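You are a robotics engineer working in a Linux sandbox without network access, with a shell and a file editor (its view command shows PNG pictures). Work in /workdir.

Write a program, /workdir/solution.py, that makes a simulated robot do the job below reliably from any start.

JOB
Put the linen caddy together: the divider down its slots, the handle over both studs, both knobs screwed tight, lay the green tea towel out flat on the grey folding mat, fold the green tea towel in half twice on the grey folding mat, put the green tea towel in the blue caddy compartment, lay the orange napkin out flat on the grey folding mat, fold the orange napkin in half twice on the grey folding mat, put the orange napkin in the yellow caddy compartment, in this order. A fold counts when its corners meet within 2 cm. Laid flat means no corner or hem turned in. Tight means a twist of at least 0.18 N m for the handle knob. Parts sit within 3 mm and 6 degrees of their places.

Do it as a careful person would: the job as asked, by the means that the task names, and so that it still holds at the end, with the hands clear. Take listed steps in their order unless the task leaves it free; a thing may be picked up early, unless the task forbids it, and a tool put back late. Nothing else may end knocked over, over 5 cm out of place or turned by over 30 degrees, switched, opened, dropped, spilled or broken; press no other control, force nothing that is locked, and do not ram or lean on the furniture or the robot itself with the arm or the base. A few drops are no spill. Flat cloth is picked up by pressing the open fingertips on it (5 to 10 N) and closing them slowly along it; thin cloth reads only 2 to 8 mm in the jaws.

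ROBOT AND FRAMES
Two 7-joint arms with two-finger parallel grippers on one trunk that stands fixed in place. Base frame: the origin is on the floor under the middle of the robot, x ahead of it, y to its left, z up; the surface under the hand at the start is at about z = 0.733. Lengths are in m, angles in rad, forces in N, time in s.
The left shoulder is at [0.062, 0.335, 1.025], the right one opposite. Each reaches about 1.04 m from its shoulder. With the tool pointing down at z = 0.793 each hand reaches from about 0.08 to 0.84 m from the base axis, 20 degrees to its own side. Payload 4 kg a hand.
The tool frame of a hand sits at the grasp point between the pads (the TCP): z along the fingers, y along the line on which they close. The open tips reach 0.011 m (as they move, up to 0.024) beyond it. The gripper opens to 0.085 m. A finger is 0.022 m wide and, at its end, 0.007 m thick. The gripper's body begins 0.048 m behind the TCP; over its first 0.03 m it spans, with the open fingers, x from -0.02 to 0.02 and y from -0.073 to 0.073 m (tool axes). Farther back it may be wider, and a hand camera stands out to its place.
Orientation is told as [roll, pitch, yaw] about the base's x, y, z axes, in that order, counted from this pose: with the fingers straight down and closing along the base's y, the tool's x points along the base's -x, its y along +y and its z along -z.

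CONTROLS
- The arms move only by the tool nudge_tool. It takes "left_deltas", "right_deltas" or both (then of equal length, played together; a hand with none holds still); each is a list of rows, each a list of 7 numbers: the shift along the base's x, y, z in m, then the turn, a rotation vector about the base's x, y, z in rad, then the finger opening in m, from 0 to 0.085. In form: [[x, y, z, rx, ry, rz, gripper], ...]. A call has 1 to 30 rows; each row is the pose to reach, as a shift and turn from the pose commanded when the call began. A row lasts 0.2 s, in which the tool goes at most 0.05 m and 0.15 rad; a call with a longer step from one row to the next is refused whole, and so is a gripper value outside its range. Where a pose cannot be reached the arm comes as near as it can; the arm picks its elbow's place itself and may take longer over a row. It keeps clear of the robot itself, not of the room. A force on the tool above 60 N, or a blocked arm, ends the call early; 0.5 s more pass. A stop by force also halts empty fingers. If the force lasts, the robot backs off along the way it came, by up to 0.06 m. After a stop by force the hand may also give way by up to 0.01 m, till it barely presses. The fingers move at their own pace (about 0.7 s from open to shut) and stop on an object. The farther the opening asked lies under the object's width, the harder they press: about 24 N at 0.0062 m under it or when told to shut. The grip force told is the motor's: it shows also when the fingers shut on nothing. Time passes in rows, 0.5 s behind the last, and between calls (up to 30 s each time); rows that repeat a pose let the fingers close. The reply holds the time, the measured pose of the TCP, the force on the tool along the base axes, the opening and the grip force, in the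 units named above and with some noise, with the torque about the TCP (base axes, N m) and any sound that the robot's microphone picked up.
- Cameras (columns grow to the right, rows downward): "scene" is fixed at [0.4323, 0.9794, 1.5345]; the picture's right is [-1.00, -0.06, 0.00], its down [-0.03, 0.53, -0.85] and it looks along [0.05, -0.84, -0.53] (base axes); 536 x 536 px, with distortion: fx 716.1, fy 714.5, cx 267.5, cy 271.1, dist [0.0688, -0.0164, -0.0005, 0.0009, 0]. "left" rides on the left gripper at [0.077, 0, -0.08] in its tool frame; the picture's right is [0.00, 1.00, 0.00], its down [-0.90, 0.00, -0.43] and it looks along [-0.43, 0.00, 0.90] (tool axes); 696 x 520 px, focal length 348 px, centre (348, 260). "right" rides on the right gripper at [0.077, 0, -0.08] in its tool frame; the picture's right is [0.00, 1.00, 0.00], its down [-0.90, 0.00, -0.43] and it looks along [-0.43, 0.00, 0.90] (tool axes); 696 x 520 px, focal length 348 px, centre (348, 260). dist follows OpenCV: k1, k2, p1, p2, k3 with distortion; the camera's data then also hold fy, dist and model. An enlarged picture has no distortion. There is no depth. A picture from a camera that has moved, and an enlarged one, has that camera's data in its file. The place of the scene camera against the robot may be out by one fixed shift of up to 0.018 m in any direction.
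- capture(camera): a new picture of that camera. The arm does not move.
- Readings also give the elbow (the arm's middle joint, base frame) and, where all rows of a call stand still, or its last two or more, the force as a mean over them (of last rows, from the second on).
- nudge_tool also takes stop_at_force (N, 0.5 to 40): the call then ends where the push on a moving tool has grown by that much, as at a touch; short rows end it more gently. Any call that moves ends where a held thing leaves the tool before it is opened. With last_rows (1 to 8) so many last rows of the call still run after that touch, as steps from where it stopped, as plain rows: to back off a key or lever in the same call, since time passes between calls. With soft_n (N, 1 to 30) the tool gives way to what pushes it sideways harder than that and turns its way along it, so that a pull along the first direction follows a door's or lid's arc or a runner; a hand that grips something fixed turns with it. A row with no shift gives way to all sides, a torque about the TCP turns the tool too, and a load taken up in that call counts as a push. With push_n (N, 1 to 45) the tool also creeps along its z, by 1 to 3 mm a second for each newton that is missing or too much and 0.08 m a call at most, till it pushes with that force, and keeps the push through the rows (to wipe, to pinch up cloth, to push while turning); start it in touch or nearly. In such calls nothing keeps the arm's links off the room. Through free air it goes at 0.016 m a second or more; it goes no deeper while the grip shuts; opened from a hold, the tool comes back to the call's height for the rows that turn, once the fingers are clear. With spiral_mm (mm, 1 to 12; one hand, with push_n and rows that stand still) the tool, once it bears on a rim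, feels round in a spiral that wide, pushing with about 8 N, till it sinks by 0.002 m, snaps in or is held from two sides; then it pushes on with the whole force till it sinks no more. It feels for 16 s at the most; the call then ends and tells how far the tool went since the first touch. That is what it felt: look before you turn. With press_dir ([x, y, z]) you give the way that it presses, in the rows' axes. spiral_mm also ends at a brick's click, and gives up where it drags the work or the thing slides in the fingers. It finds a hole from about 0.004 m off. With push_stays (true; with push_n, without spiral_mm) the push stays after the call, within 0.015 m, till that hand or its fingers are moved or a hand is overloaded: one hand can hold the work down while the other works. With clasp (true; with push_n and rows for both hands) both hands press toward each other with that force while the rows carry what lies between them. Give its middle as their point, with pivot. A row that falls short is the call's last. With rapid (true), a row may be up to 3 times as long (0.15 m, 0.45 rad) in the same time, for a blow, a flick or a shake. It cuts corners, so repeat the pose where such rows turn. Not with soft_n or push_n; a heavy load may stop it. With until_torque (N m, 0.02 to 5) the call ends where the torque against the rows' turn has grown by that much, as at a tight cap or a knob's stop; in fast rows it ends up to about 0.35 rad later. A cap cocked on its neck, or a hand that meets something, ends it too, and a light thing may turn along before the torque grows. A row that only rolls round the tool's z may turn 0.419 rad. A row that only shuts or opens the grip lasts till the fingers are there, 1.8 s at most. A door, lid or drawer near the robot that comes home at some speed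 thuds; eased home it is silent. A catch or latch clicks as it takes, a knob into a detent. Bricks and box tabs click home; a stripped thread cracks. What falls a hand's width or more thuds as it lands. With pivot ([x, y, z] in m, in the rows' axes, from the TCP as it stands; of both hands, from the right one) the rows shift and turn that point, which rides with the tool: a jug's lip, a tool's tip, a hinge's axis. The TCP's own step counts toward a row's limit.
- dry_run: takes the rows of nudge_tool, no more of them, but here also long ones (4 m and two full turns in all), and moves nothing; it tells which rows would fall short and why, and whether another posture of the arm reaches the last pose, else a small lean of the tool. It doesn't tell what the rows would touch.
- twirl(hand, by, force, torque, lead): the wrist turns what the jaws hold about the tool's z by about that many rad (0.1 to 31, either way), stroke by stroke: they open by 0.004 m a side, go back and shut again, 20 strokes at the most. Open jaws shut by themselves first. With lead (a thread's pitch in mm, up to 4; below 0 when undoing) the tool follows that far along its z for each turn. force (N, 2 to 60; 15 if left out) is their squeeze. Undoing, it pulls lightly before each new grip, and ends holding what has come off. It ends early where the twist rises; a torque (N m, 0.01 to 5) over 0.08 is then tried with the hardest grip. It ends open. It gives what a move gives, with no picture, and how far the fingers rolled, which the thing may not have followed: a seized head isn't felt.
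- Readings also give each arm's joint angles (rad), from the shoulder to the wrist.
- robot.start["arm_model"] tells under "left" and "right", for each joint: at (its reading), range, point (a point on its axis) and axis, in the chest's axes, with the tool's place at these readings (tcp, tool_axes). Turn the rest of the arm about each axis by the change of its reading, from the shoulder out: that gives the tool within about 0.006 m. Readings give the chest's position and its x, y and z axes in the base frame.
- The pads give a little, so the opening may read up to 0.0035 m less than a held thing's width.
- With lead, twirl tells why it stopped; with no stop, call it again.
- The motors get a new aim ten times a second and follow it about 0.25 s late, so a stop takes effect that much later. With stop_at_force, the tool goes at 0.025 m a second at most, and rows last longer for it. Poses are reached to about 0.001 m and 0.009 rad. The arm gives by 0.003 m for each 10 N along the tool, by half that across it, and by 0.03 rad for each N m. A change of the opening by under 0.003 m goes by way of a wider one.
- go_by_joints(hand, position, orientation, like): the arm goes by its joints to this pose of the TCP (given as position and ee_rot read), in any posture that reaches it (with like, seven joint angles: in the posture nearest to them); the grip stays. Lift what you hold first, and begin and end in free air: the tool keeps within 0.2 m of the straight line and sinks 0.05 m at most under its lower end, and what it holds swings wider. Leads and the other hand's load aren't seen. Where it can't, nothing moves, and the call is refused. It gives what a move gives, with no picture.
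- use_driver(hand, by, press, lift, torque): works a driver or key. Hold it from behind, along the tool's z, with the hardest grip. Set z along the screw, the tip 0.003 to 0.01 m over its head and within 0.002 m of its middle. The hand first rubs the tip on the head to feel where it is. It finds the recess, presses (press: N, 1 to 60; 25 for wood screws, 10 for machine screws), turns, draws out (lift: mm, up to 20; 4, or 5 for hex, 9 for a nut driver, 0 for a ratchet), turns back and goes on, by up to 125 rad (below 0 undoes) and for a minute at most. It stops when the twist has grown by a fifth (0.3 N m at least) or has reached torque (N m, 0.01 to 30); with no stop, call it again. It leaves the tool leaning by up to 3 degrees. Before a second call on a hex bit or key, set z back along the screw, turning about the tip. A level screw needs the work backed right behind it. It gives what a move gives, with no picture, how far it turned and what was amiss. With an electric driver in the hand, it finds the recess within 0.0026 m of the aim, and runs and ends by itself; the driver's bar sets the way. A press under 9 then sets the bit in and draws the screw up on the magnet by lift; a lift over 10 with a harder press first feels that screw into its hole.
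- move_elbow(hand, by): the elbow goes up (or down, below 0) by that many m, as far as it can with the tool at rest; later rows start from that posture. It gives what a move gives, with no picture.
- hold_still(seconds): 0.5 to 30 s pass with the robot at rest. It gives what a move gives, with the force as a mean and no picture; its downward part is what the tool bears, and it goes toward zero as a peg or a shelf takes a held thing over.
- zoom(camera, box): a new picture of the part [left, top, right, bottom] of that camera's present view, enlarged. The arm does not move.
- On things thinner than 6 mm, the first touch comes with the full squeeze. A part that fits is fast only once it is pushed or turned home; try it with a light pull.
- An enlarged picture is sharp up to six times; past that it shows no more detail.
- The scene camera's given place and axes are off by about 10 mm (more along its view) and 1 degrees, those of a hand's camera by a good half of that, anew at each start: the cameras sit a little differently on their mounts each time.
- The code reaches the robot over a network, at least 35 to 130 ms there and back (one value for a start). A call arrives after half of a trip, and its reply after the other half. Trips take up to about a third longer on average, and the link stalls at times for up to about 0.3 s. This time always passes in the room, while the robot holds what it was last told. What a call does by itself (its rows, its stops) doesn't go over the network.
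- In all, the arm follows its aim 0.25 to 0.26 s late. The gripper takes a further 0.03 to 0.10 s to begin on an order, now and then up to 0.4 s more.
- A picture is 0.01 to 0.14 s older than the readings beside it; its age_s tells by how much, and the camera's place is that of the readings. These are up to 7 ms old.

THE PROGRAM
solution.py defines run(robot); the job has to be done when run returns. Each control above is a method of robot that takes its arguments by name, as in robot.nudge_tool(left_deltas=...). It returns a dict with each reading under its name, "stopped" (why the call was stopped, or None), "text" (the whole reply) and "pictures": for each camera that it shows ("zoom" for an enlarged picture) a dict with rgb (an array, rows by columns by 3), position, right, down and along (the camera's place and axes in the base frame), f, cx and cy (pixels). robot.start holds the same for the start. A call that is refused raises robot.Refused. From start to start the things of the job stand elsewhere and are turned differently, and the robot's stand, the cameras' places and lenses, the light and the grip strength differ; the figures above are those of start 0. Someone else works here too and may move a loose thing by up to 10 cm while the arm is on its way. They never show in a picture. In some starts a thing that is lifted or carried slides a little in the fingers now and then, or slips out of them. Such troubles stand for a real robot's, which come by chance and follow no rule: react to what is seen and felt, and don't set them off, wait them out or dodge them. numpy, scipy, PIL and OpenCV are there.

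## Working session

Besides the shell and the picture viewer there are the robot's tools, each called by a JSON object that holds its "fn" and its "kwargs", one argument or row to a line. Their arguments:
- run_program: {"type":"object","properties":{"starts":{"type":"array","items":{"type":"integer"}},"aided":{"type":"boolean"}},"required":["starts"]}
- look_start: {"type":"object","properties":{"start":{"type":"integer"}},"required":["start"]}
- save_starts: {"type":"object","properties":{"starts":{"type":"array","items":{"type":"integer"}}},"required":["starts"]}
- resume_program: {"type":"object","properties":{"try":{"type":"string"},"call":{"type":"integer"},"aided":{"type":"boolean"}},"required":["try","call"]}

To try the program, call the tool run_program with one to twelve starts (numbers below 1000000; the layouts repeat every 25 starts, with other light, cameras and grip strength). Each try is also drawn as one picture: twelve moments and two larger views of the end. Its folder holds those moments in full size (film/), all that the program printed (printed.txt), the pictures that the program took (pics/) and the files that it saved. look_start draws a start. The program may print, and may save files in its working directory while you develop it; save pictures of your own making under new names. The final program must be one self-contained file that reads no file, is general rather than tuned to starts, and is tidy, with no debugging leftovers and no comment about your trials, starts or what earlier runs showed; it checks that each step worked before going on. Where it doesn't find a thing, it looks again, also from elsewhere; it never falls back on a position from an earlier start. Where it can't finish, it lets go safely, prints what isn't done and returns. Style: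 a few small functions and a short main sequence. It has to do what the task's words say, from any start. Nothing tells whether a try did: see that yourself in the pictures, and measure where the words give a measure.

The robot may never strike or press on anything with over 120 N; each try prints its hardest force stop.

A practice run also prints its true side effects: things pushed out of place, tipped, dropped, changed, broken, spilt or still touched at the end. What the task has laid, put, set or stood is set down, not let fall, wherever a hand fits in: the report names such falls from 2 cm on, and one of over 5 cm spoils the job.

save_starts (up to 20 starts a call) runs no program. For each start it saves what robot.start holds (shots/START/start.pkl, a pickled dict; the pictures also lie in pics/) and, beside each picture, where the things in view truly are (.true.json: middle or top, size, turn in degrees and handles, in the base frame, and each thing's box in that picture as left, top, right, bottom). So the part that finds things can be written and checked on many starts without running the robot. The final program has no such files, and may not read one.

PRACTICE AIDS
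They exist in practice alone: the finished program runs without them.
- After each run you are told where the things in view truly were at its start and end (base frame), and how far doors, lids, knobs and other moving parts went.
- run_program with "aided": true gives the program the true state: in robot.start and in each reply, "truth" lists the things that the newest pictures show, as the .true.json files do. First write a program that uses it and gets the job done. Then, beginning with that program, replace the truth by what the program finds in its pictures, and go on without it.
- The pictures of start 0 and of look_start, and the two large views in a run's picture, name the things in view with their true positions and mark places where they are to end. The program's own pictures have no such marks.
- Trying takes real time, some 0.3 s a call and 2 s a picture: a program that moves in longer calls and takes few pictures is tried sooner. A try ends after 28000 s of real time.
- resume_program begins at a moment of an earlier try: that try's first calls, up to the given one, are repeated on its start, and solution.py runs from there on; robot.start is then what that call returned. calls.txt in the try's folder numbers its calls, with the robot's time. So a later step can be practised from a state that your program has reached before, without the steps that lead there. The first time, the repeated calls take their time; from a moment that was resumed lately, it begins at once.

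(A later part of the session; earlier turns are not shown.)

View /workdir/view/a.png

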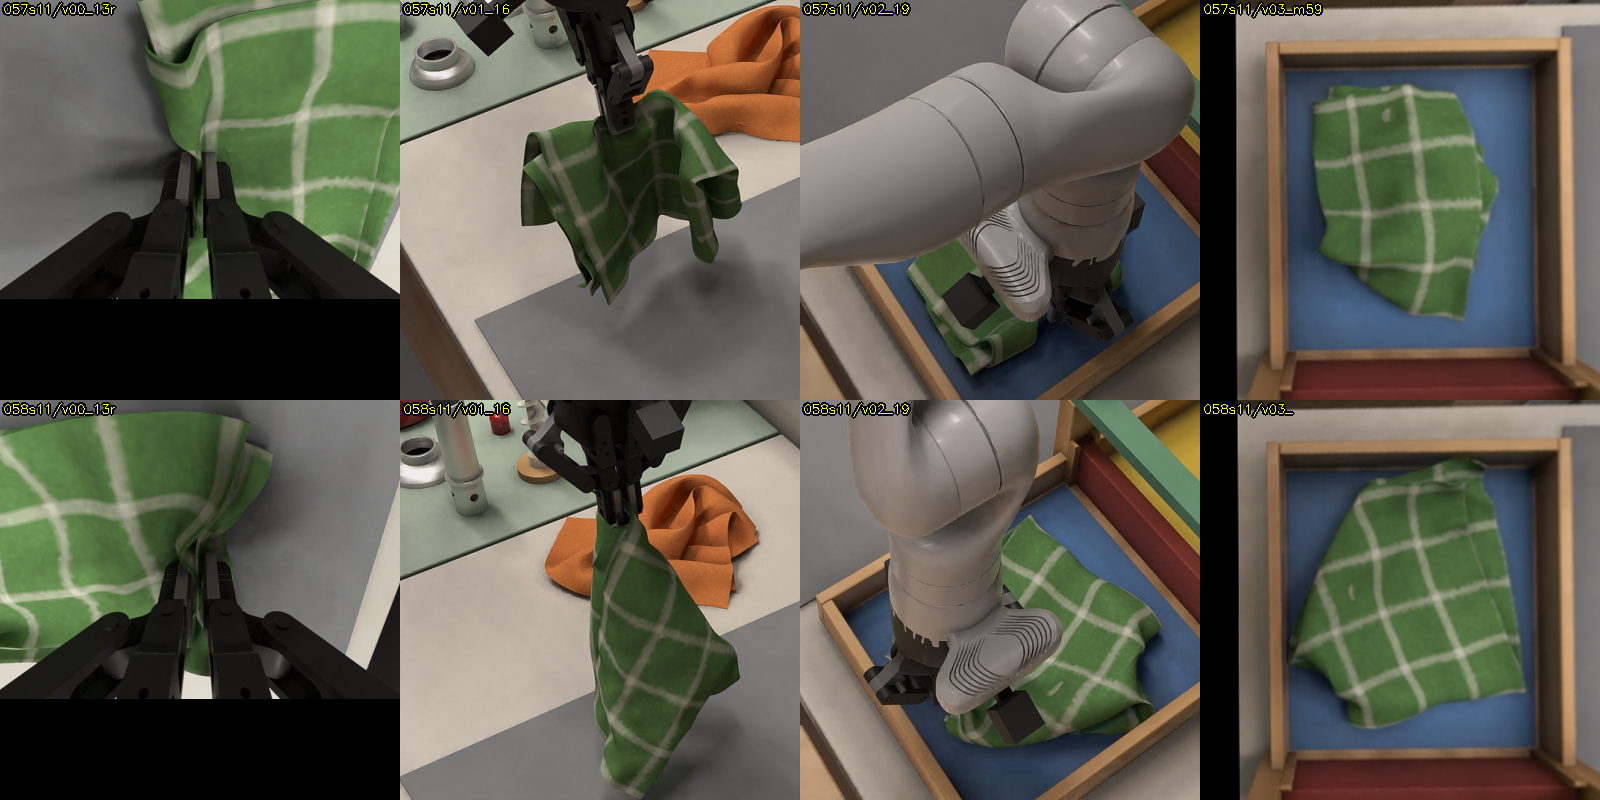

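```bash
cd /workdir && ls && ls src dev && wc -l src/*.py dev/*.py && cat src/a_rig.py
```

```text
__pycache__
dev
pics
runs
shots
solution.py
src
start0
view
dev:
__pycache__
aided_asm.py
an_fold.py
base.py
build.sh
cl.py
fold1.py
hooks.py
last.sh
m_asm.py
m_f.py
m_fold1.py
m_p.py
m_r.py
m_s.py
m_t.py
mont.py
off.py
old_d_cloth.py
pipe1.py
probes.sh
t_cal.py
t_col.py
t_flat.py
t_seg.py
util.py

src:
a_rig.py
b_see.py
c_caddy.py
d_cloth.py
   225 src/a_rig.py
   124 src/b_see.py
   238 src/c_caddy.py
   353 src/d_cloth.py
    41 dev/aided_asm.py
    15 dev/an_fold.py
   121 dev/base.py
    69 dev/cl.py
   140 dev/fold1.py
   105 dev/hooks.py
    33 dev/m_asm.py
    55 dev/m_f.py
    36 dev/m_fold1.py
    24 dev/m_p.py
    23 dev/m_r.py
    22 dev/m_s.py
    10 dev/m_t.py
    19 dev/mont.py
    16 dev/off.py
   172 dev/old_d_cloth.py
    75 dev/pipe1.py
    30 dev/t_cal.py
    31 dev/t_col.py
    10 dev/t_flat.py
    13 dev/t_seg.py
    35 dev/util.py
  2035 total
"""Puts the linen caddy together, then lays out, folds and stows the tea towel and the napkin."""
from collections import namedtuple
from itertools import permutations, product

import cv2
import numpy as np
from scipy.ndimage import binary_fill_holes, gaussian_filter1d, maximum_filter1d
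from scipy.optimize import least_squares
from scipy.spatial.transform import Rotation

LEFT, RIGHT = HANDS = "left", "right"
OTHER = {LEFT: RIGHT, RIGHT: LEFT}
SIDE = {LEFT: 1, RIGHT: -1}
SHOULDER = {h: np.array([0.06, 0.33 * SIDE[h], 1.025]) for h in HANDS}
CAMERA_OUT = {LEFT: 1.5 * np.pi, RIGHT: 0.5 * np.pi}  # the yaws that turn each camera away from the other hand
WRIST_NEAREST, WRIST_FARTHEST, WRIST_TO_TCP = 0.27, 0.722, 0.31
FINGERS_DOWN = np.diag([-1.0, 1.0, -1.0])
CAMERA_PLACE, CAMERA_AXES = np.array([0.077, 0, -0.08]), np.array([[0, 1, 0], [-0.9, 0, -0.43], [-0.43, 0, 0.9]])
# Balls (x, y, z, radius in the tool frame) that cover the hand with its cameras.
HULL = np.array([[0.08, 0, -0.085, 0.025], [0.07, 0.03, -0.15, 0.028], [0.07, -0.03, -0.15, 0.028],
                 [-0.05, 0.015, -0.13, 0.032], [-0.05, -0.015, -0.13, 0.032], [0, 0.045, -0.06, 0.025],
                 [0, -0.045, -0.06, 0.025], [0, 0, -0.12, 0.048], [0, 0, -0.22, 0.05], [0, 0, -0.31, 0.06],
                 [0, 0.02, 0.005, 0.014], [0, -0.02, 0.005, 0.014]])
OPEN, TIP = 0.085, 0.023
AHEAD, ASIDE, UP = np.eye(3)
MAT_Z, TRAVEL_Z = 0.733, 0.94


class Failed(Exception):
    """A step that did not work."""


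def unit(v):
    return np.asarray(v, float) / (np.linalg.norm(v) + 1e-12)


def heading(v):
    return np.arctan2(v[1], v[0])


def wrapped(angle, period=2 * np.pi):
    return (angle + period / 2) % period - period / 2


def toward(angle):
    return np.array([np.cos(angle), np.sin(angle), 0.0])


def at(point, z=0.0):
    return np.array([point[0], point[1], z])


def apart(a, b):
    """The level distance between points."""
    return np.linalg.norm(np.asarray(a)[..., :2] - np.asarray(b)[..., :2], axis=-1)


def between(points, low, high):
    return np.all((points > low)[..., :2] & (points < high)[..., :2], axis=-1)


def retry(times, step, *args):
    for left in reversed(range(times)):
        try:
            return step(*args)
        except Failed as trouble:
            if not left:
                raise
            print(f"Trying again: {trouble}.")


# ---------------------------------------------------------------- moving

def pose(point, yaw, lean=(0, 0)):
    """x, y, z, the yaw, and the angles by which the fingers point off the vertical toward x and y."""
    return np.array([*point[:3], yaw, lean[0], lean[1]], float)


def shifted(p, by):
    return np.r_[p[:3] + by, p[3:]]


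def level(p, z):
    return shifted(p, UP * (z - p[2]))


def axes_of(p):
    return (Rotation.from_rotvec([p[5], -p[4], 0]) * Rotation.from_rotvec([0, 0, p[3]])).as_matrix() @ FINGERS_DOWN


def hull_of(p):
    return p[:3] + HULL[:, :3] @ axes_of(p).T


def gap(p, q):
    """The room between two hands at these poses."""
    return (np.linalg.norm(hull_of(p)[:, None] - hull_of(q), axis=2) - HULL[:, 3:] - HULL[:, 3]).min()


def reaches(hand, p):
    return WRIST_NEAREST < np.linalg.norm(p[:3] - WRIST_TO_TCP * axes_of(p)[:, 2] - SHOULDER[hand]) < WRIST_FARTHEST


def reaching(hand, point, yaw, lean=(0, 0), way=None, offset=(0, 0, 0)):
    """The pose that has the point at this offset in the tool frame and leans no more than the arm's reach asks."""
    way = unit((point[:3] - SHOULDER[hand])[:2] if way is None else way[:2])
    for more in [*sorted(np.arange(-1.2, 1.2, 0.02), key=abs), 0]:
        p = pose(point, yaw, np.asarray(lean)[:2] + more * way)
        p = shifted(p, -axes_of(p) @ offset)
        if reaches(hand, p):
            break
    return p


def wrist_yaw(hand, point, yaw, prefer=np.pi, period=np.pi):
    """Of the yaws a period apart, the one that the wrist allows there and that is nearest the preferred one."""
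    low = heading(point[:2] - SHOULDER[hand][:2]) + 0.3
    options = np.arange(low + (yaw - low) % period, low + 2 * np.pi - 0.6, period)
    return options[np.argmin(np.abs(options - prefer))] if len(options) else low


class Rig:
    """The robot with its newest readings and its cameras' corrections, moved by absolute poses."""

    def __init__(self, robot):
        self.robot, self.last = robot, robot.start
        self.grip = dict.fromkeys(HANDS, OPEN)
        self.shut = dict.fromkeys(HANDS, 0.0)
        self.mount = dict.fromkeys(HANDS, np.zeros(6))
        self.gains = dict.fromkeys(HANDS, np.ones(3))

    def call(self, name, **args):
        try:
            self.last = getattr(self.robot, name)(**args)
        except self.robot.Refused as refusal:
            raise Failed(f"the robot refused a move ({refusal})") from refusal
        return self.last

    def read(self, hand, what):
        return np.array(self.last[f"{hand}_{what}"])

    def pose(self, hand):
        point = self.read(hand, "position")
        turn = Rotation.from_euler("xyz", self.read(hand, "ee_rot"))
        fingers = turn.apply(-UP)
        lean = unit(fingers[:2]) * np.arccos(np.clip(-fingers[2], -1, 1))
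        yaw = (Rotation.from_rotvec([-lean[1], lean[0], 0]) * turn).as_rotvec()[2]
        about = heading(point - SHOULDER[hand]) + np.pi - SIDE[hand] * self.read(hand, "joint angles")[6]
        return pose(point, yaw + 2 * np.pi * np.round((about - yaw) / (2 * np.pi)), lean)

    def move(self, paths, grip=None, speed=0.22, **options):
        """Takes each hand through its poses, the hands in step. True if nothing stopped it."""
        paths = {h: np.vstack([self.pose(h), p]) for h, p in paths.items()}
        steps = np.array([np.diff(p, axis=0) for p in paths.values()])
        turns = np.abs(steps[..., 3]) + np.linalg.norm(steps[..., 4:], axis=-1)
        rows = np.maximum(np.linalg.norm(steps[..., :3], axis=-1) / (0.2 * speed), turns / 0.14).max(axis=0)
        knots = np.r_[0, np.cumsum(rows + 1e-6)]
        times = np.linspace(0, knots[-1], int(np.ceil(knots[-1])) + 1)
        paths = {h: np.column_stack([np.interp(times, knots, c) for c in p.T]) for h, p in paths.items()}
        if grip is not None:
            self.grip.update(dict.fromkeys(paths, grip))
        for first in range(0, len(times) - 1, 30):
            deltas = {f"{h}_deltas": [self.row(p[first], q, self.grip[h]) for q in p[first + 1:first + 31]]
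                      for h, p in paths.items()}
            if self.call("nudge_tool", **deltas, **options)["stopped"]:
                return False
        return True

    @staticmethod
    def row(start, end, opening):
        turn = Rotation.from_matrix(axes_of(end) @ axes_of(start).T).as_rotvec()
        return [float(v) for v in (*(end - start)[:3], *turn, opening)]

    def go(self, paths, grip=None, speed=0.22):
        if not self.move(paths, grip, speed):
            raise Failed(f"a move was cut short ({self.last['stopped']})")

    def travel(self, targets, grip=None, clear=TRAVEL_Z):
        """Up to a clear height, across, and down."""
        def over(hand, p):
            return reaching(hand, at(p, max(p[2], clear)), p[3], p[4:])
        self.go({h: [over(h, self.pose(h)), over(h, p), p] for h, p in targets.items()}, grip)

    def settle(self, hand, target):
        for _ in range(3):
            error = self.pose(hand) - target
            if np.linalg.norm(error[:2]) < 0.0006 and np.abs(error[2:] * [8, 1, 1, 1]).max() < 0.008:
                return
            self.go({hand: target})

    def lower(self, hand, z, force, speed=0.025):
        """Straight down till the hand bears on something; the height at which it ends."""
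        self.move({hand: level(self.pose(hand), z)}, speed=speed, stop_at_force=force)
        return self.pose(hand)[2]

    def fingers(self, hands, opening):
        self.grip.update(dict.fromkeys(hands, opening))
        self.call("nudge_tool", **{f"{h}_deltas": [[0.0] * 6 + [float(opening)]] for h in hands})

    def width(self, hand):
        return self.read(hand, "opening") - self.shut[hand]

    def park(self, hand):
        rest = pose([0.36, 0.46, 1.12] if hand == LEFT else [0.4, -0.56, 1.05], self.pose(hand)[3])
        rest[3] = np.clip(rest[3], 0.4, 5.2)
        if apart(self.pose(hand), rest) > 0.02:
            self.travel({hand: rest})

    def ease(self, hand):
        """Takes the arm into its plain posture, the elbow up, where it has most room to move."""
        here, joints = self.pose(hand), self.read(hand, "joint angles")
        like = [-SIDE[hand] * heading(here[:3] - SHOULDER[hand]), 0.4, 0, joints[3], 0, 1.3, joints[6]]
        if abs(joints[2]) > 0.8:
            self.call("go_by_joints", hand=hand, position=here[:3].tolist(), like=[float(q) for q in like],
                      orientation=self.read(hand, "ee_rot").tolist())

    def view(self, hand):
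        return View(self.robot.capture(camera=hand)["pictures"][hand], self.mount[hand], self.gains[hand])

    def look(self, hand, point, height, yaw, slant=0.23):
        """A picture from this height over the point; with no slant, from straight above it."""
        yaw = wrist_yaw(hand, point, yaw, period=2 * np.pi)
        offset = CAMERA_PLACE + self.mount[hand][:3] @ CAMERA_AXES + [-slant * height, 0, height]
        self.travel({hand: reaching(hand, point, yaw, offset=offset)}, OPEN)
        return self.view(hand)
```

```bash
cd /workdir && cat src/b_see.py src/c_caddy.py
```

```text
# ---------------------------------------------------------------- seeing

# Hue from and to (a full circle is 180), and the least saturation.
COLOURS = {"red": (-8, 7, 95), "orange": (7, 15, 140), "yellow": (19, 29, 130), "green": (36, 58, 70),
           "mint": (59, 85, 38), "blue": (97, 115, 65)}


def disc(radius):
    return cv2.getStructuringElement(cv2.MORPH_ELLIPSE, (2 * radius + 1,) * 2)


def shrunk(mask, radius):
    return cv2.erode(mask.astype(np.uint8), disc(radius)) > 0


def opened(mask, radius):
    return cv2.morphologyEx(mask.astype(np.uint8), cv2.MORPH_OPEN, disc(radius)) > 0


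def closed(mask, radius):
    return cv2.morphologyEx(mask.astype(np.uint8), cv2.MORPH_CLOSE, disc(radius)) > 0


def coloured(rgb, colour):
    low, high, saturation = COLOURS[colour]
    hsv = cv2.cvtColor(rgb, cv2.COLOR_RGB2HSV)
    return ((hsv[..., 0] / 2 - low) % 180 <= high - low) & (hsv[..., 1] * 255 > saturation) & (hsv[..., 2] > 18)


class View:
    """A hand camera's picture, with its colour cast and its place on the mount put right."""

    def __init__(self, picture, mount, gains):
        self.picture = picture
        self.rgb = cv2.GaussianBlur((picture["rgb"] * gains).astype(np.float32), (0, 0), 0.8)
        self.f, self.centre = picture["f"], np.array([picture["cx"], picture["cy"]]) - 0.5
        self.remount(mount)

    def remount(self, mount):
        axes = np.array([self.picture[k] for k in ("right", "down", "along")])
        self.eye = self.picture["position"] + mount[:3] @ axes
        self.axes = Rotation.from_rotvec(mount[3:]).as_matrix() @ axes
        return self

    def pixels(self, points):
        local = (points - self.eye) @ self.axes.T
        return self.centre + self.f * local[..., :2] / np.maximum(local[..., 2:], 1e-3)

    def rays(self, pixels):
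        return np.insert((pixels - self.centre) / self.f, 2, 1, axis=-1) @ self.axes

    def unhidden(self):
        """Where the picture is not taken up by the hand's own fingers."""
        dark = self.rgb.max(axis=2) < 0.45 * np.median(self.rgb.max(axis=2)[:300])
        dark[:300] = False
        labels = cv2.connectedComponents(closed(dark, 4).astype(np.uint8))[1]
        fingers = np.isin(labels, labels[-1][dark[-1]])
        return cv2.dilate(fingers.astype(np.uint8), disc(5)) == 0


class Plan:
    """A view redrawn from above for the level of its middle: rows run along x, columns along y."""

    def __init__(self, view, middle, half, step=0.001):
        self.step, self.corner = step, middle - [half, half, 0]
        cells = np.moveaxis(np.indices((int(2 * half / step) + 1,) * 2), 0, -1)
        pixels = view.pixels(self.points(cells)).astype(np.float32)
        self.rgb = cv2.remap(view.rgb, pixels, None, cv2.INTER_LINEAR)
        self.seen = cv2.remap(view.unhidden().astype(np.float32), pixels, None, cv2.INTER_LINEAR) > 0.99

    def points(self, cells):
        return self.corner + np.insert(np.asarray(cells) * self.step, 2, 0, axis=-1)

    def cells(self, points):
        cells = np.rint((points - self.corner)[..., :2] / self.step).astype(int)
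        return tuple(np.moveaxis(np.clip(cells, 0, len(self.seen) - 1), -1, 0))

    def outlines(self, mask):
        """The outlines of a mask's patches, the largest first."""
        found = cv2.findContours(mask.astype(np.uint8), cv2.RETR_EXTERNAL, cv2.CHAIN_APPROX_NONE)[0]
        return [self.points(c[:, 0, ::-1]) for c in sorted(found, key=cv2.contourArea, reverse=True) if len(c) > 20]


class Box:
    """The smallest rectangle round level points: its middle, length, width and the way along its length."""

    def __init__(self, points):
        (x, y), size, degrees = cv2.minAreaRect(np.float32(points[:, :2] * 1000))
        self.middle = np.array([x / 1000, y / 1000, points[0, 2]])
        self.width, self.length = np.sort(size) / 1000
        self.along = toward(np.radians(degrees + 90 * (size[1] > size[0])))


def spot(view, near, radius, within, by_colour=False):
    """The middle of the round spot near a point that stands out most from an even surround, or None."""
    step = radius / 10
    plan = Plan(view, near, within + 2 * radius, step)
    shade = np.log(plan.rgb + 15)
    shade -= 0.9 * by_colour * shade.mean(axis=2, keepdims=True)
    reach = np.hypot(*np.indices((41, 41)) - 20)
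    core, ring = (np.float32(k / k.sum()) for k in (reach <= 10, (reach > 14) & (reach <= 19)))
    inside, around = cv2.filter2D(shade, -1, core), cv2.filter2D(shade, -1, ring)
    uneven = np.sqrt(np.abs(cv2.filter2D(shade ** 2, -1, ring) - around ** 2).sum(axis=2))
    score = (np.linalg.norm(inside - around, axis=2) - 2 * uneven)[20:-20, 20:-20]
    row, column = np.unravel_index(score.argmax(), score.shape)
    window = np.s_[row:row + 41, column:column + 41]
    if score.max() < 0.05 or not plan.seen[window].all():
        return None
    contrast = (shade[window] - around[row + 20, column + 20]) @ (inside - around)[row + 20, column + 20]
    outlines = plan.outlines((contrast > 0.55 * np.median(contrast[core > 0])) & (reach < 16))
    spot.score = score.max()  # DEV
    return Box(outlines[0]).middle + [row * step, column * step, 0] if outlines else None


def fit_mount(views, sightings, marks):
    """The shift and turn of a camera on its mount that make its sightings (view, mark, pixel) of marks agree."""
    def misses(guess):
        places = np.c_[guess[6:].reshape(-1, 2), marks[:, 2]]
        seen = [views[v].remount(guess[:6]).pixels(places[m]) - pixel for v, m, pixel in sightings]
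        return np.r_[np.ravel(seen), guess[:3] / 0.02, guess[3:6] / 0.04]
    fit = least_squares(misses, np.r_[np.zeros(6), marks[:, :2].ravel()], loss="soft_l1", f_scale=0.5, x_scale=0.001)
    return fit.x[:6], np.percentile(np.abs(fit.fun), 80)


# ---------------------------------------------------------------- finding the things on the table

Mat, MAT_SIZE = namedtuple("Mat", "low middle high grey"), np.array([0.56, 0.45, 0])
FLOOR_Z, STUD_Z, STUD_SPAN, SLOT_FROM_END = 0.736, 0.868, 0.234, 0.254
LEAST_TURN = 25  # rad that a knob must have run down its stud before a stiff twist means that it is tight
# Colour, length, width, top when lying on the mat, and the TCP's height to take it, once it has entered and when seated.
Part = namedtuple("Part", "name colour length width top take_z enter_z seat_z")
DIVIDER = Part("divider", "red", 0.212, 0.015, 0.789, 0.782, 0.893, 0.785)
HANDLE = Part("handle", "mint", 0.264, 0.026, 0.749, 0.758, 0.9, 0.875)
KNOB = Part("knob", None, 0.03, 0.03, 0.748, 0.760, 0.903, 0.8985)
PROBES = sorted(((along, across) for along in range(-3, 4) for across in (-1, 0, 1)), key=lambda p: np.hypot(*p))
OVERVIEWS = (([0.56, -0.3, MAT_Z], 0.45), ([0.5, -0.3, MAT_Z], np.pi), ([0.55, -0.25, MAT_Z], 1.5 * np.pi),
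             ([0.55, -0.5, MAT_Z], 0.5 * np.pi))


def search(rig, name, find):
    """What find makes of the first overview in which it finds anything."""
    for point, yaw in OVERVIEWS:
        found = find(rig.look(RIGHT, np.array(point), 0.55, yaw))
        if found is not None:
            return found
    raise Failed(f"the {name} is nowhere to be seen")


def table_plan(view, z):
    return Plan(view, np.array([0.55, -0.3, z]), 0.55, 0.002)


def mat_in(view):
    """The mat: the largest even grey patch. Its colour comes with it."""
    plan = table_plan(view, MAT_Z)
    shade = np.log(plan.rgb + 1)
    dull = plan.seen & (np.ptp(shade, axis=2) < 0.2)
    dull[:, :200] = dull[:, 400:] = dull[:200] = dull[350:] = False
    grey = np.median(plan.rgb[dull], axis=0)
    shade = cv2.blur(shade - np.log(grey + 1), (3, 3))
    for outline in plan.outlines(opened((np.ptp(shade, axis=2) < 0.07) & (np.abs(shade[..., 1] + 0.1) < 0.35), 6))[:1]:
        low, high = np.percentile(outline, [3, 97], axis=0)
        if 0.45 < high[0] - low[0] < MAT_SIZE[0] + 0.03 and abs(high[1] - low[1] - MAT_SIZE[1]) < 0.02:
            middle = at([low[0] + MAT_SIZE[0] / 2, (low[1] + high[1]) / 2], MAT_Z)  # the far edge may lie in shadow
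            return Mat(middle - MAT_SIZE / 2, middle, middle + MAT_SIZE / 2, grey)
    return None


def floor_in(view, colour):
    plan = table_plan(view, FLOOR_Z)
    boxes = [Box(o) for o in plan.outlines(opened(coloured(plan.rgb, colour), 2))[:1]]
    return boxes[0] if boxes and boxes[0].width > 0.1 else None


def slot_in(view):
    """The middle of the strip between the caddy's two floors and the way along it."""
    blue, yellow = floor_in(view, "blue"), floor_in(view, "yellow")
    if blue is None or yellow is None:
        return None
    ways = [toward(heading(blue.along) + quarter * np.pi / 2) for quarter in range(4)]
    quarter = np.argmax(np.dot(ways, yellow.middle - blue.middle))
    end = blue.middle - ways[quarter] * (blue.width if quarter % 2 else blue.length) / 2
    return end + ways[quarter] * SLOT_FROM_END, np.cross(UP, ways[quarter])


def find_stud(rig, near):
    near = at(near, STUD_Z)
    for height in (0.16, 0.15, 0.19):
        found = spot(rig.look(RIGHT, near, height, 0.5 * np.pi, 0), near, 0.0032, 0.02, by_colour=True)
        if found is not None and apart(found, near) < 0.005:
            return found
        near = near if found is None else found
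    raise Failed("a stud is not to be seen")


def stud_places(rig):
    middle = search(rig, "caddy", slot_in)[0]
    slot = slot_in(rig.look(RIGHT, middle, 0.38, 0.5 * np.pi, 0.17))
    if slot is None:
        raise Failed("the caddy is not where it was seen")
    return [slot[0] + slot[1] * STUD_SPAN * end for end in (-0.5, 0.5)]


def part_in(plan, part, mat, near):
    """The box of the loose part nearest to a point, or None."""
    if part.colour:
        mask = closed(coloured(plan.rgb, part.colour), 2)
    else:
        value = plan.rgb.max(axis=2)
        mask = plan.seen & (value < 0.55 * cv2.medianBlur(np.uint8(value.clip(0, 255)), int(0.04 / plan.step) * 2 + 1))
        mask = binary_fill_holes(closed(mask, round(0.004 / plan.step)))
    boxes = [Box(o) for o in plan.outlines(opened(mask, round(0.003 / plan.step)))]
    boxes = [b for b in boxes if -0.008 < b.length - part.length < 0.012 + 0.15 * part.length
             and b.width > 0.8 * part.width and np.all(b.middle[:2] > mat.low[:2] - [0.01, 0.0])
             and np.all(b.middle[:2] < mat.high[:2] + [0.01, 0.1])]
    return min(boxes, key=lambda b: apart(b.middle, near), default=None)


def holes_in(view, box):
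    return [spot(view, box.middle + box.along * STUD_SPAN * end, 0.0045, 0.015) for end in (-0.5, 0.5)]


def find_part(rig, mat, part):
    return search(rig, part.name, lambda view: part_in(table_plan(view, part.top), part, mat, mat.middle))


def calibrate(rig, mat, hand):
    """Finds how the hand's camera sits on its mount from the handle's holes, seen from all round."""
    box = find_part(rig, mat, HANDLE)
    marks = np.array([box.middle + box.along * STUD_SPAN * end for end in (-0.5, 0.5)])
    rig.park(OTHER[hand])
    aim = min(marks, key=lambda m: apart(m, SHOULDER[hand] + 0.3 * AHEAD)) * 0.4 + box.middle * 0.6
    views, sightings = [], []
    for turn, height in ((0.5, 0.38), (1.7, 0.27), (2.9, 0.4), (4.1, 0.27), (5.3, 0.35)):
        views.append(rig.look(hand, aim, height, heading(aim - SHOULDER[hand]) + turn))
        sightings += [(len(views) - 1, m, views[-1].pixels(p)) for m, p in enumerate(holes_in(views[-1], box))
                      if p is not None]
    rig.park(LEFT)
    mount, miss = fit_mount(views, sightings, marks) if len(sightings) > 5 else (None, np.inf)
    if miss > 0.6:
        raise Failed("the handle's holes were not seen well from all round")
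    plans = [Plan(view, mat.middle, 0.2, 0.005) for view in views]
    grey = np.median(np.vstack([plan.rgb[plan.seen] for plan in plans]), axis=0)
    rig.mount[hand], rig.gains[hand] = mount, rig.gains[hand] * 125 / grey


# ---------------------------------------------------------------- putting the caddy together

def knob_yaw(rig, box, post, plan):
    """The yaw that keeps the hand and its camera off the caddy's post and the fingers off dark things."""
    def room(yaw):
        x, y = -toward(yaw), toward(yaw + np.pi / 2)
        corners = box.middle + np.array([0.095 * x, -0.065 * x, 0.06 * y, -0.06 * y, 0.08 * x + 0.04 * y, 0.08 * x - 0.04 * y])
        under = plan.rgb[plan.cells(box.middle + np.outer([-0.035, 0.035], y))].min() / np.median(plan.rgb)
        return min(apart(corners, post).min(), 0.06) + 0.1 * min(under, 0.6) - 0.001 * abs(yaw - np.pi / 2)
    return max(heading(box.middle - SHOULDER[RIGHT]) + np.arange(0.4, 5.9, 0.1), key=room)


def take_part(rig, mat, part, post):
    """Picks the part up after a last look from close by. Gives the pose of the grip."""
    box = find_part(rig, mat, part)
    for _ in range(4):
        yaw = 0.5 * np.pi if part is KNOB else wrist_yaw(RIGHT, box.middle, heading(box.along), 1.5 * np.pi)
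        view = rig.look(RIGHT, box.middle, 0.27, yaw, 0 if part is KNOB else 0.38)
        plan = Plan(view, box.middle, 0.25)
        aim, box = box, part_in(plan, part, mat, box.middle) or find_part(rig, mat, part)
        if apart(aim.middle, box.middle) < 0.015 and apart(rig.pose(RIGHT), box.middle) < 0.15:
            break
    if part is KNOB:
        yaw = knob_yaw(rig, box, post, plan)
    else:
        holes = holes_in(view, box) if part is HANDLE else [None]
        if all(h is not None for h in holes):
            box.middle, box.along = np.mean(holes, axis=0), unit(holes[1] - holes[0])
        yaw = wrist_yaw(RIGHT, box.middle, heading(box.along), yaw)
    grip = reaching(RIGHT, at(box.middle, part.take_z), yaw)
    rig.travel({RIGHT: shifted(grip, 0.045 * UP)}, part.width + 0.024)
    rig.settle(RIGHT, shifted(grip, 0.045 * UP))
    if rig.lower(RIGHT, part.take_z, 8) > part.take_z + 0.004:
        raise Failed(f"the fingers met something on the way to the {part.name}")
    rig.settle(RIGHT, grip)
    rig.fingers([RIGHT], 0)
    if abs(rig.width(RIGHT) - part.width + 0.001) > 0.003:
        rig.fingers([RIGHT], OPEN)
        raise Failed(f"the {part.name} is not in the fingers")
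    return rig.pose(RIGHT)


def feel_down(rig, start, z, force):
    """Lowers the held part to a height, trying a little to each side where it catches. True if it gets there."""
    for probe in PROBES:
        above = shifted(level(start, rig.pose(RIGHT)[2]), axes_of(start) @ np.r_[probe, -3] * [0.0013, 0.001, 0.0013])
        if any(probe):
            rig.go({RIGHT: [level(rig.pose(RIGHT), above[2]), above]}, speed=0.02)
            rig.settle(RIGHT, above)
        if rig.lower(RIGHT, z - 0.003, force, 0.008) < z:
            return True
    return False


def spiral_down(rig, start, z, force):
    """As feel_down, for a part that is held firmly enough to be pressed on."""
    for width in (3, 4):
        if rig.lower(RIGHT, z - 0.003, 2 * force) > z:
            rig.call("nudge_tool", right_deltas=[[0.0] * 7] * 2, push_n=8, spiral_mm=width)
        if rig.pose(RIGHT)[2] < z:
            return True
        rig.go({RIGHT: [level(rig.pose(RIGHT), start[2]), start]})
    return False


def seat_part(rig, part, grip, place, yaw):
    """Lowers the held part into its place, or else lays it back."""
    pitch = grip[4:] @ toward(grip[3])[:2]
    over = pose(at(place, 0.914), yaw, pitch * toward(yaw))
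    rig.travel({RIGHT: shifted(over, 0.015 * UP)}, clear=0.96)
    rig.settle(RIGHT, over)
    seated = ((spiral_down if part is KNOB else feel_down)(rig, over, part.enter_z, 1.5)
              and feel_down(rig, rig.pose(RIGHT), part.seat_z + 0.0025, 4.5)
              and abs(rig.lower(RIGHT, part.seat_z - 0.008, 6, 0.008) - part.seat_z) < 0.003)
    if not seated:
        rig.travel({RIGHT: shifted(grip, 0.03 * UP)}, clear=0.96)
        rig.lower(RIGHT, grip[2] - 0.005, 4)
    rig.fingers([RIGHT], part.width + 0.02)
    if not seated:
        raise Failed(f"the {part.name} did not go into its place")


def fit_bar(rig, mat, part):
    far, near = (find_stud(rig, place) for place in stud_places(rig))
    grip = take_part(rig, mat, part, near)
    middle = (far + near) / 2
    seat_part(rig, part, grip, middle, wrist_yaw(RIGHT, middle, heading(near - far), grip[3]))


def fit_knob(rig, mat, end):
    places = stud_places(rig)
    stud = find_stud(rig, places[end])
    seat_part(rig, KNOB, take_part(rig, mat, KNOB, places[1]), stud, 2.6)


def tighten(rig):
    """Screws the knob between the fingers down till it is tight. One that binds on the way is backed off."""
    turned = 0
    for _ in range(10):
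        reply = rig.call("twirl", hand=RIGHT, by=31, lead=1.0, torque=0.25)
        turned += abs(reply["fingers rolled"])
        if reply["stopped"] and turned < LEAST_TURN:
            turned -= abs(rig.call("twirl", hand=RIGHT, by=-min(turned + 0.1, 6), lead=-1.0)["fingers rolled"])
        elif "torque asked" in (reply["stopped"] or ""):
            return
    raise Failed("a knob does not get tight")


def assemble(rig, mat):
    for part in (DIVIDER, HANDLE):
        retry(5, fit_bar, rig, mat, part)
    for end in (0, 1):
        retry(5, fit_knob, rig, mat, end)
        tighten(rig)
```

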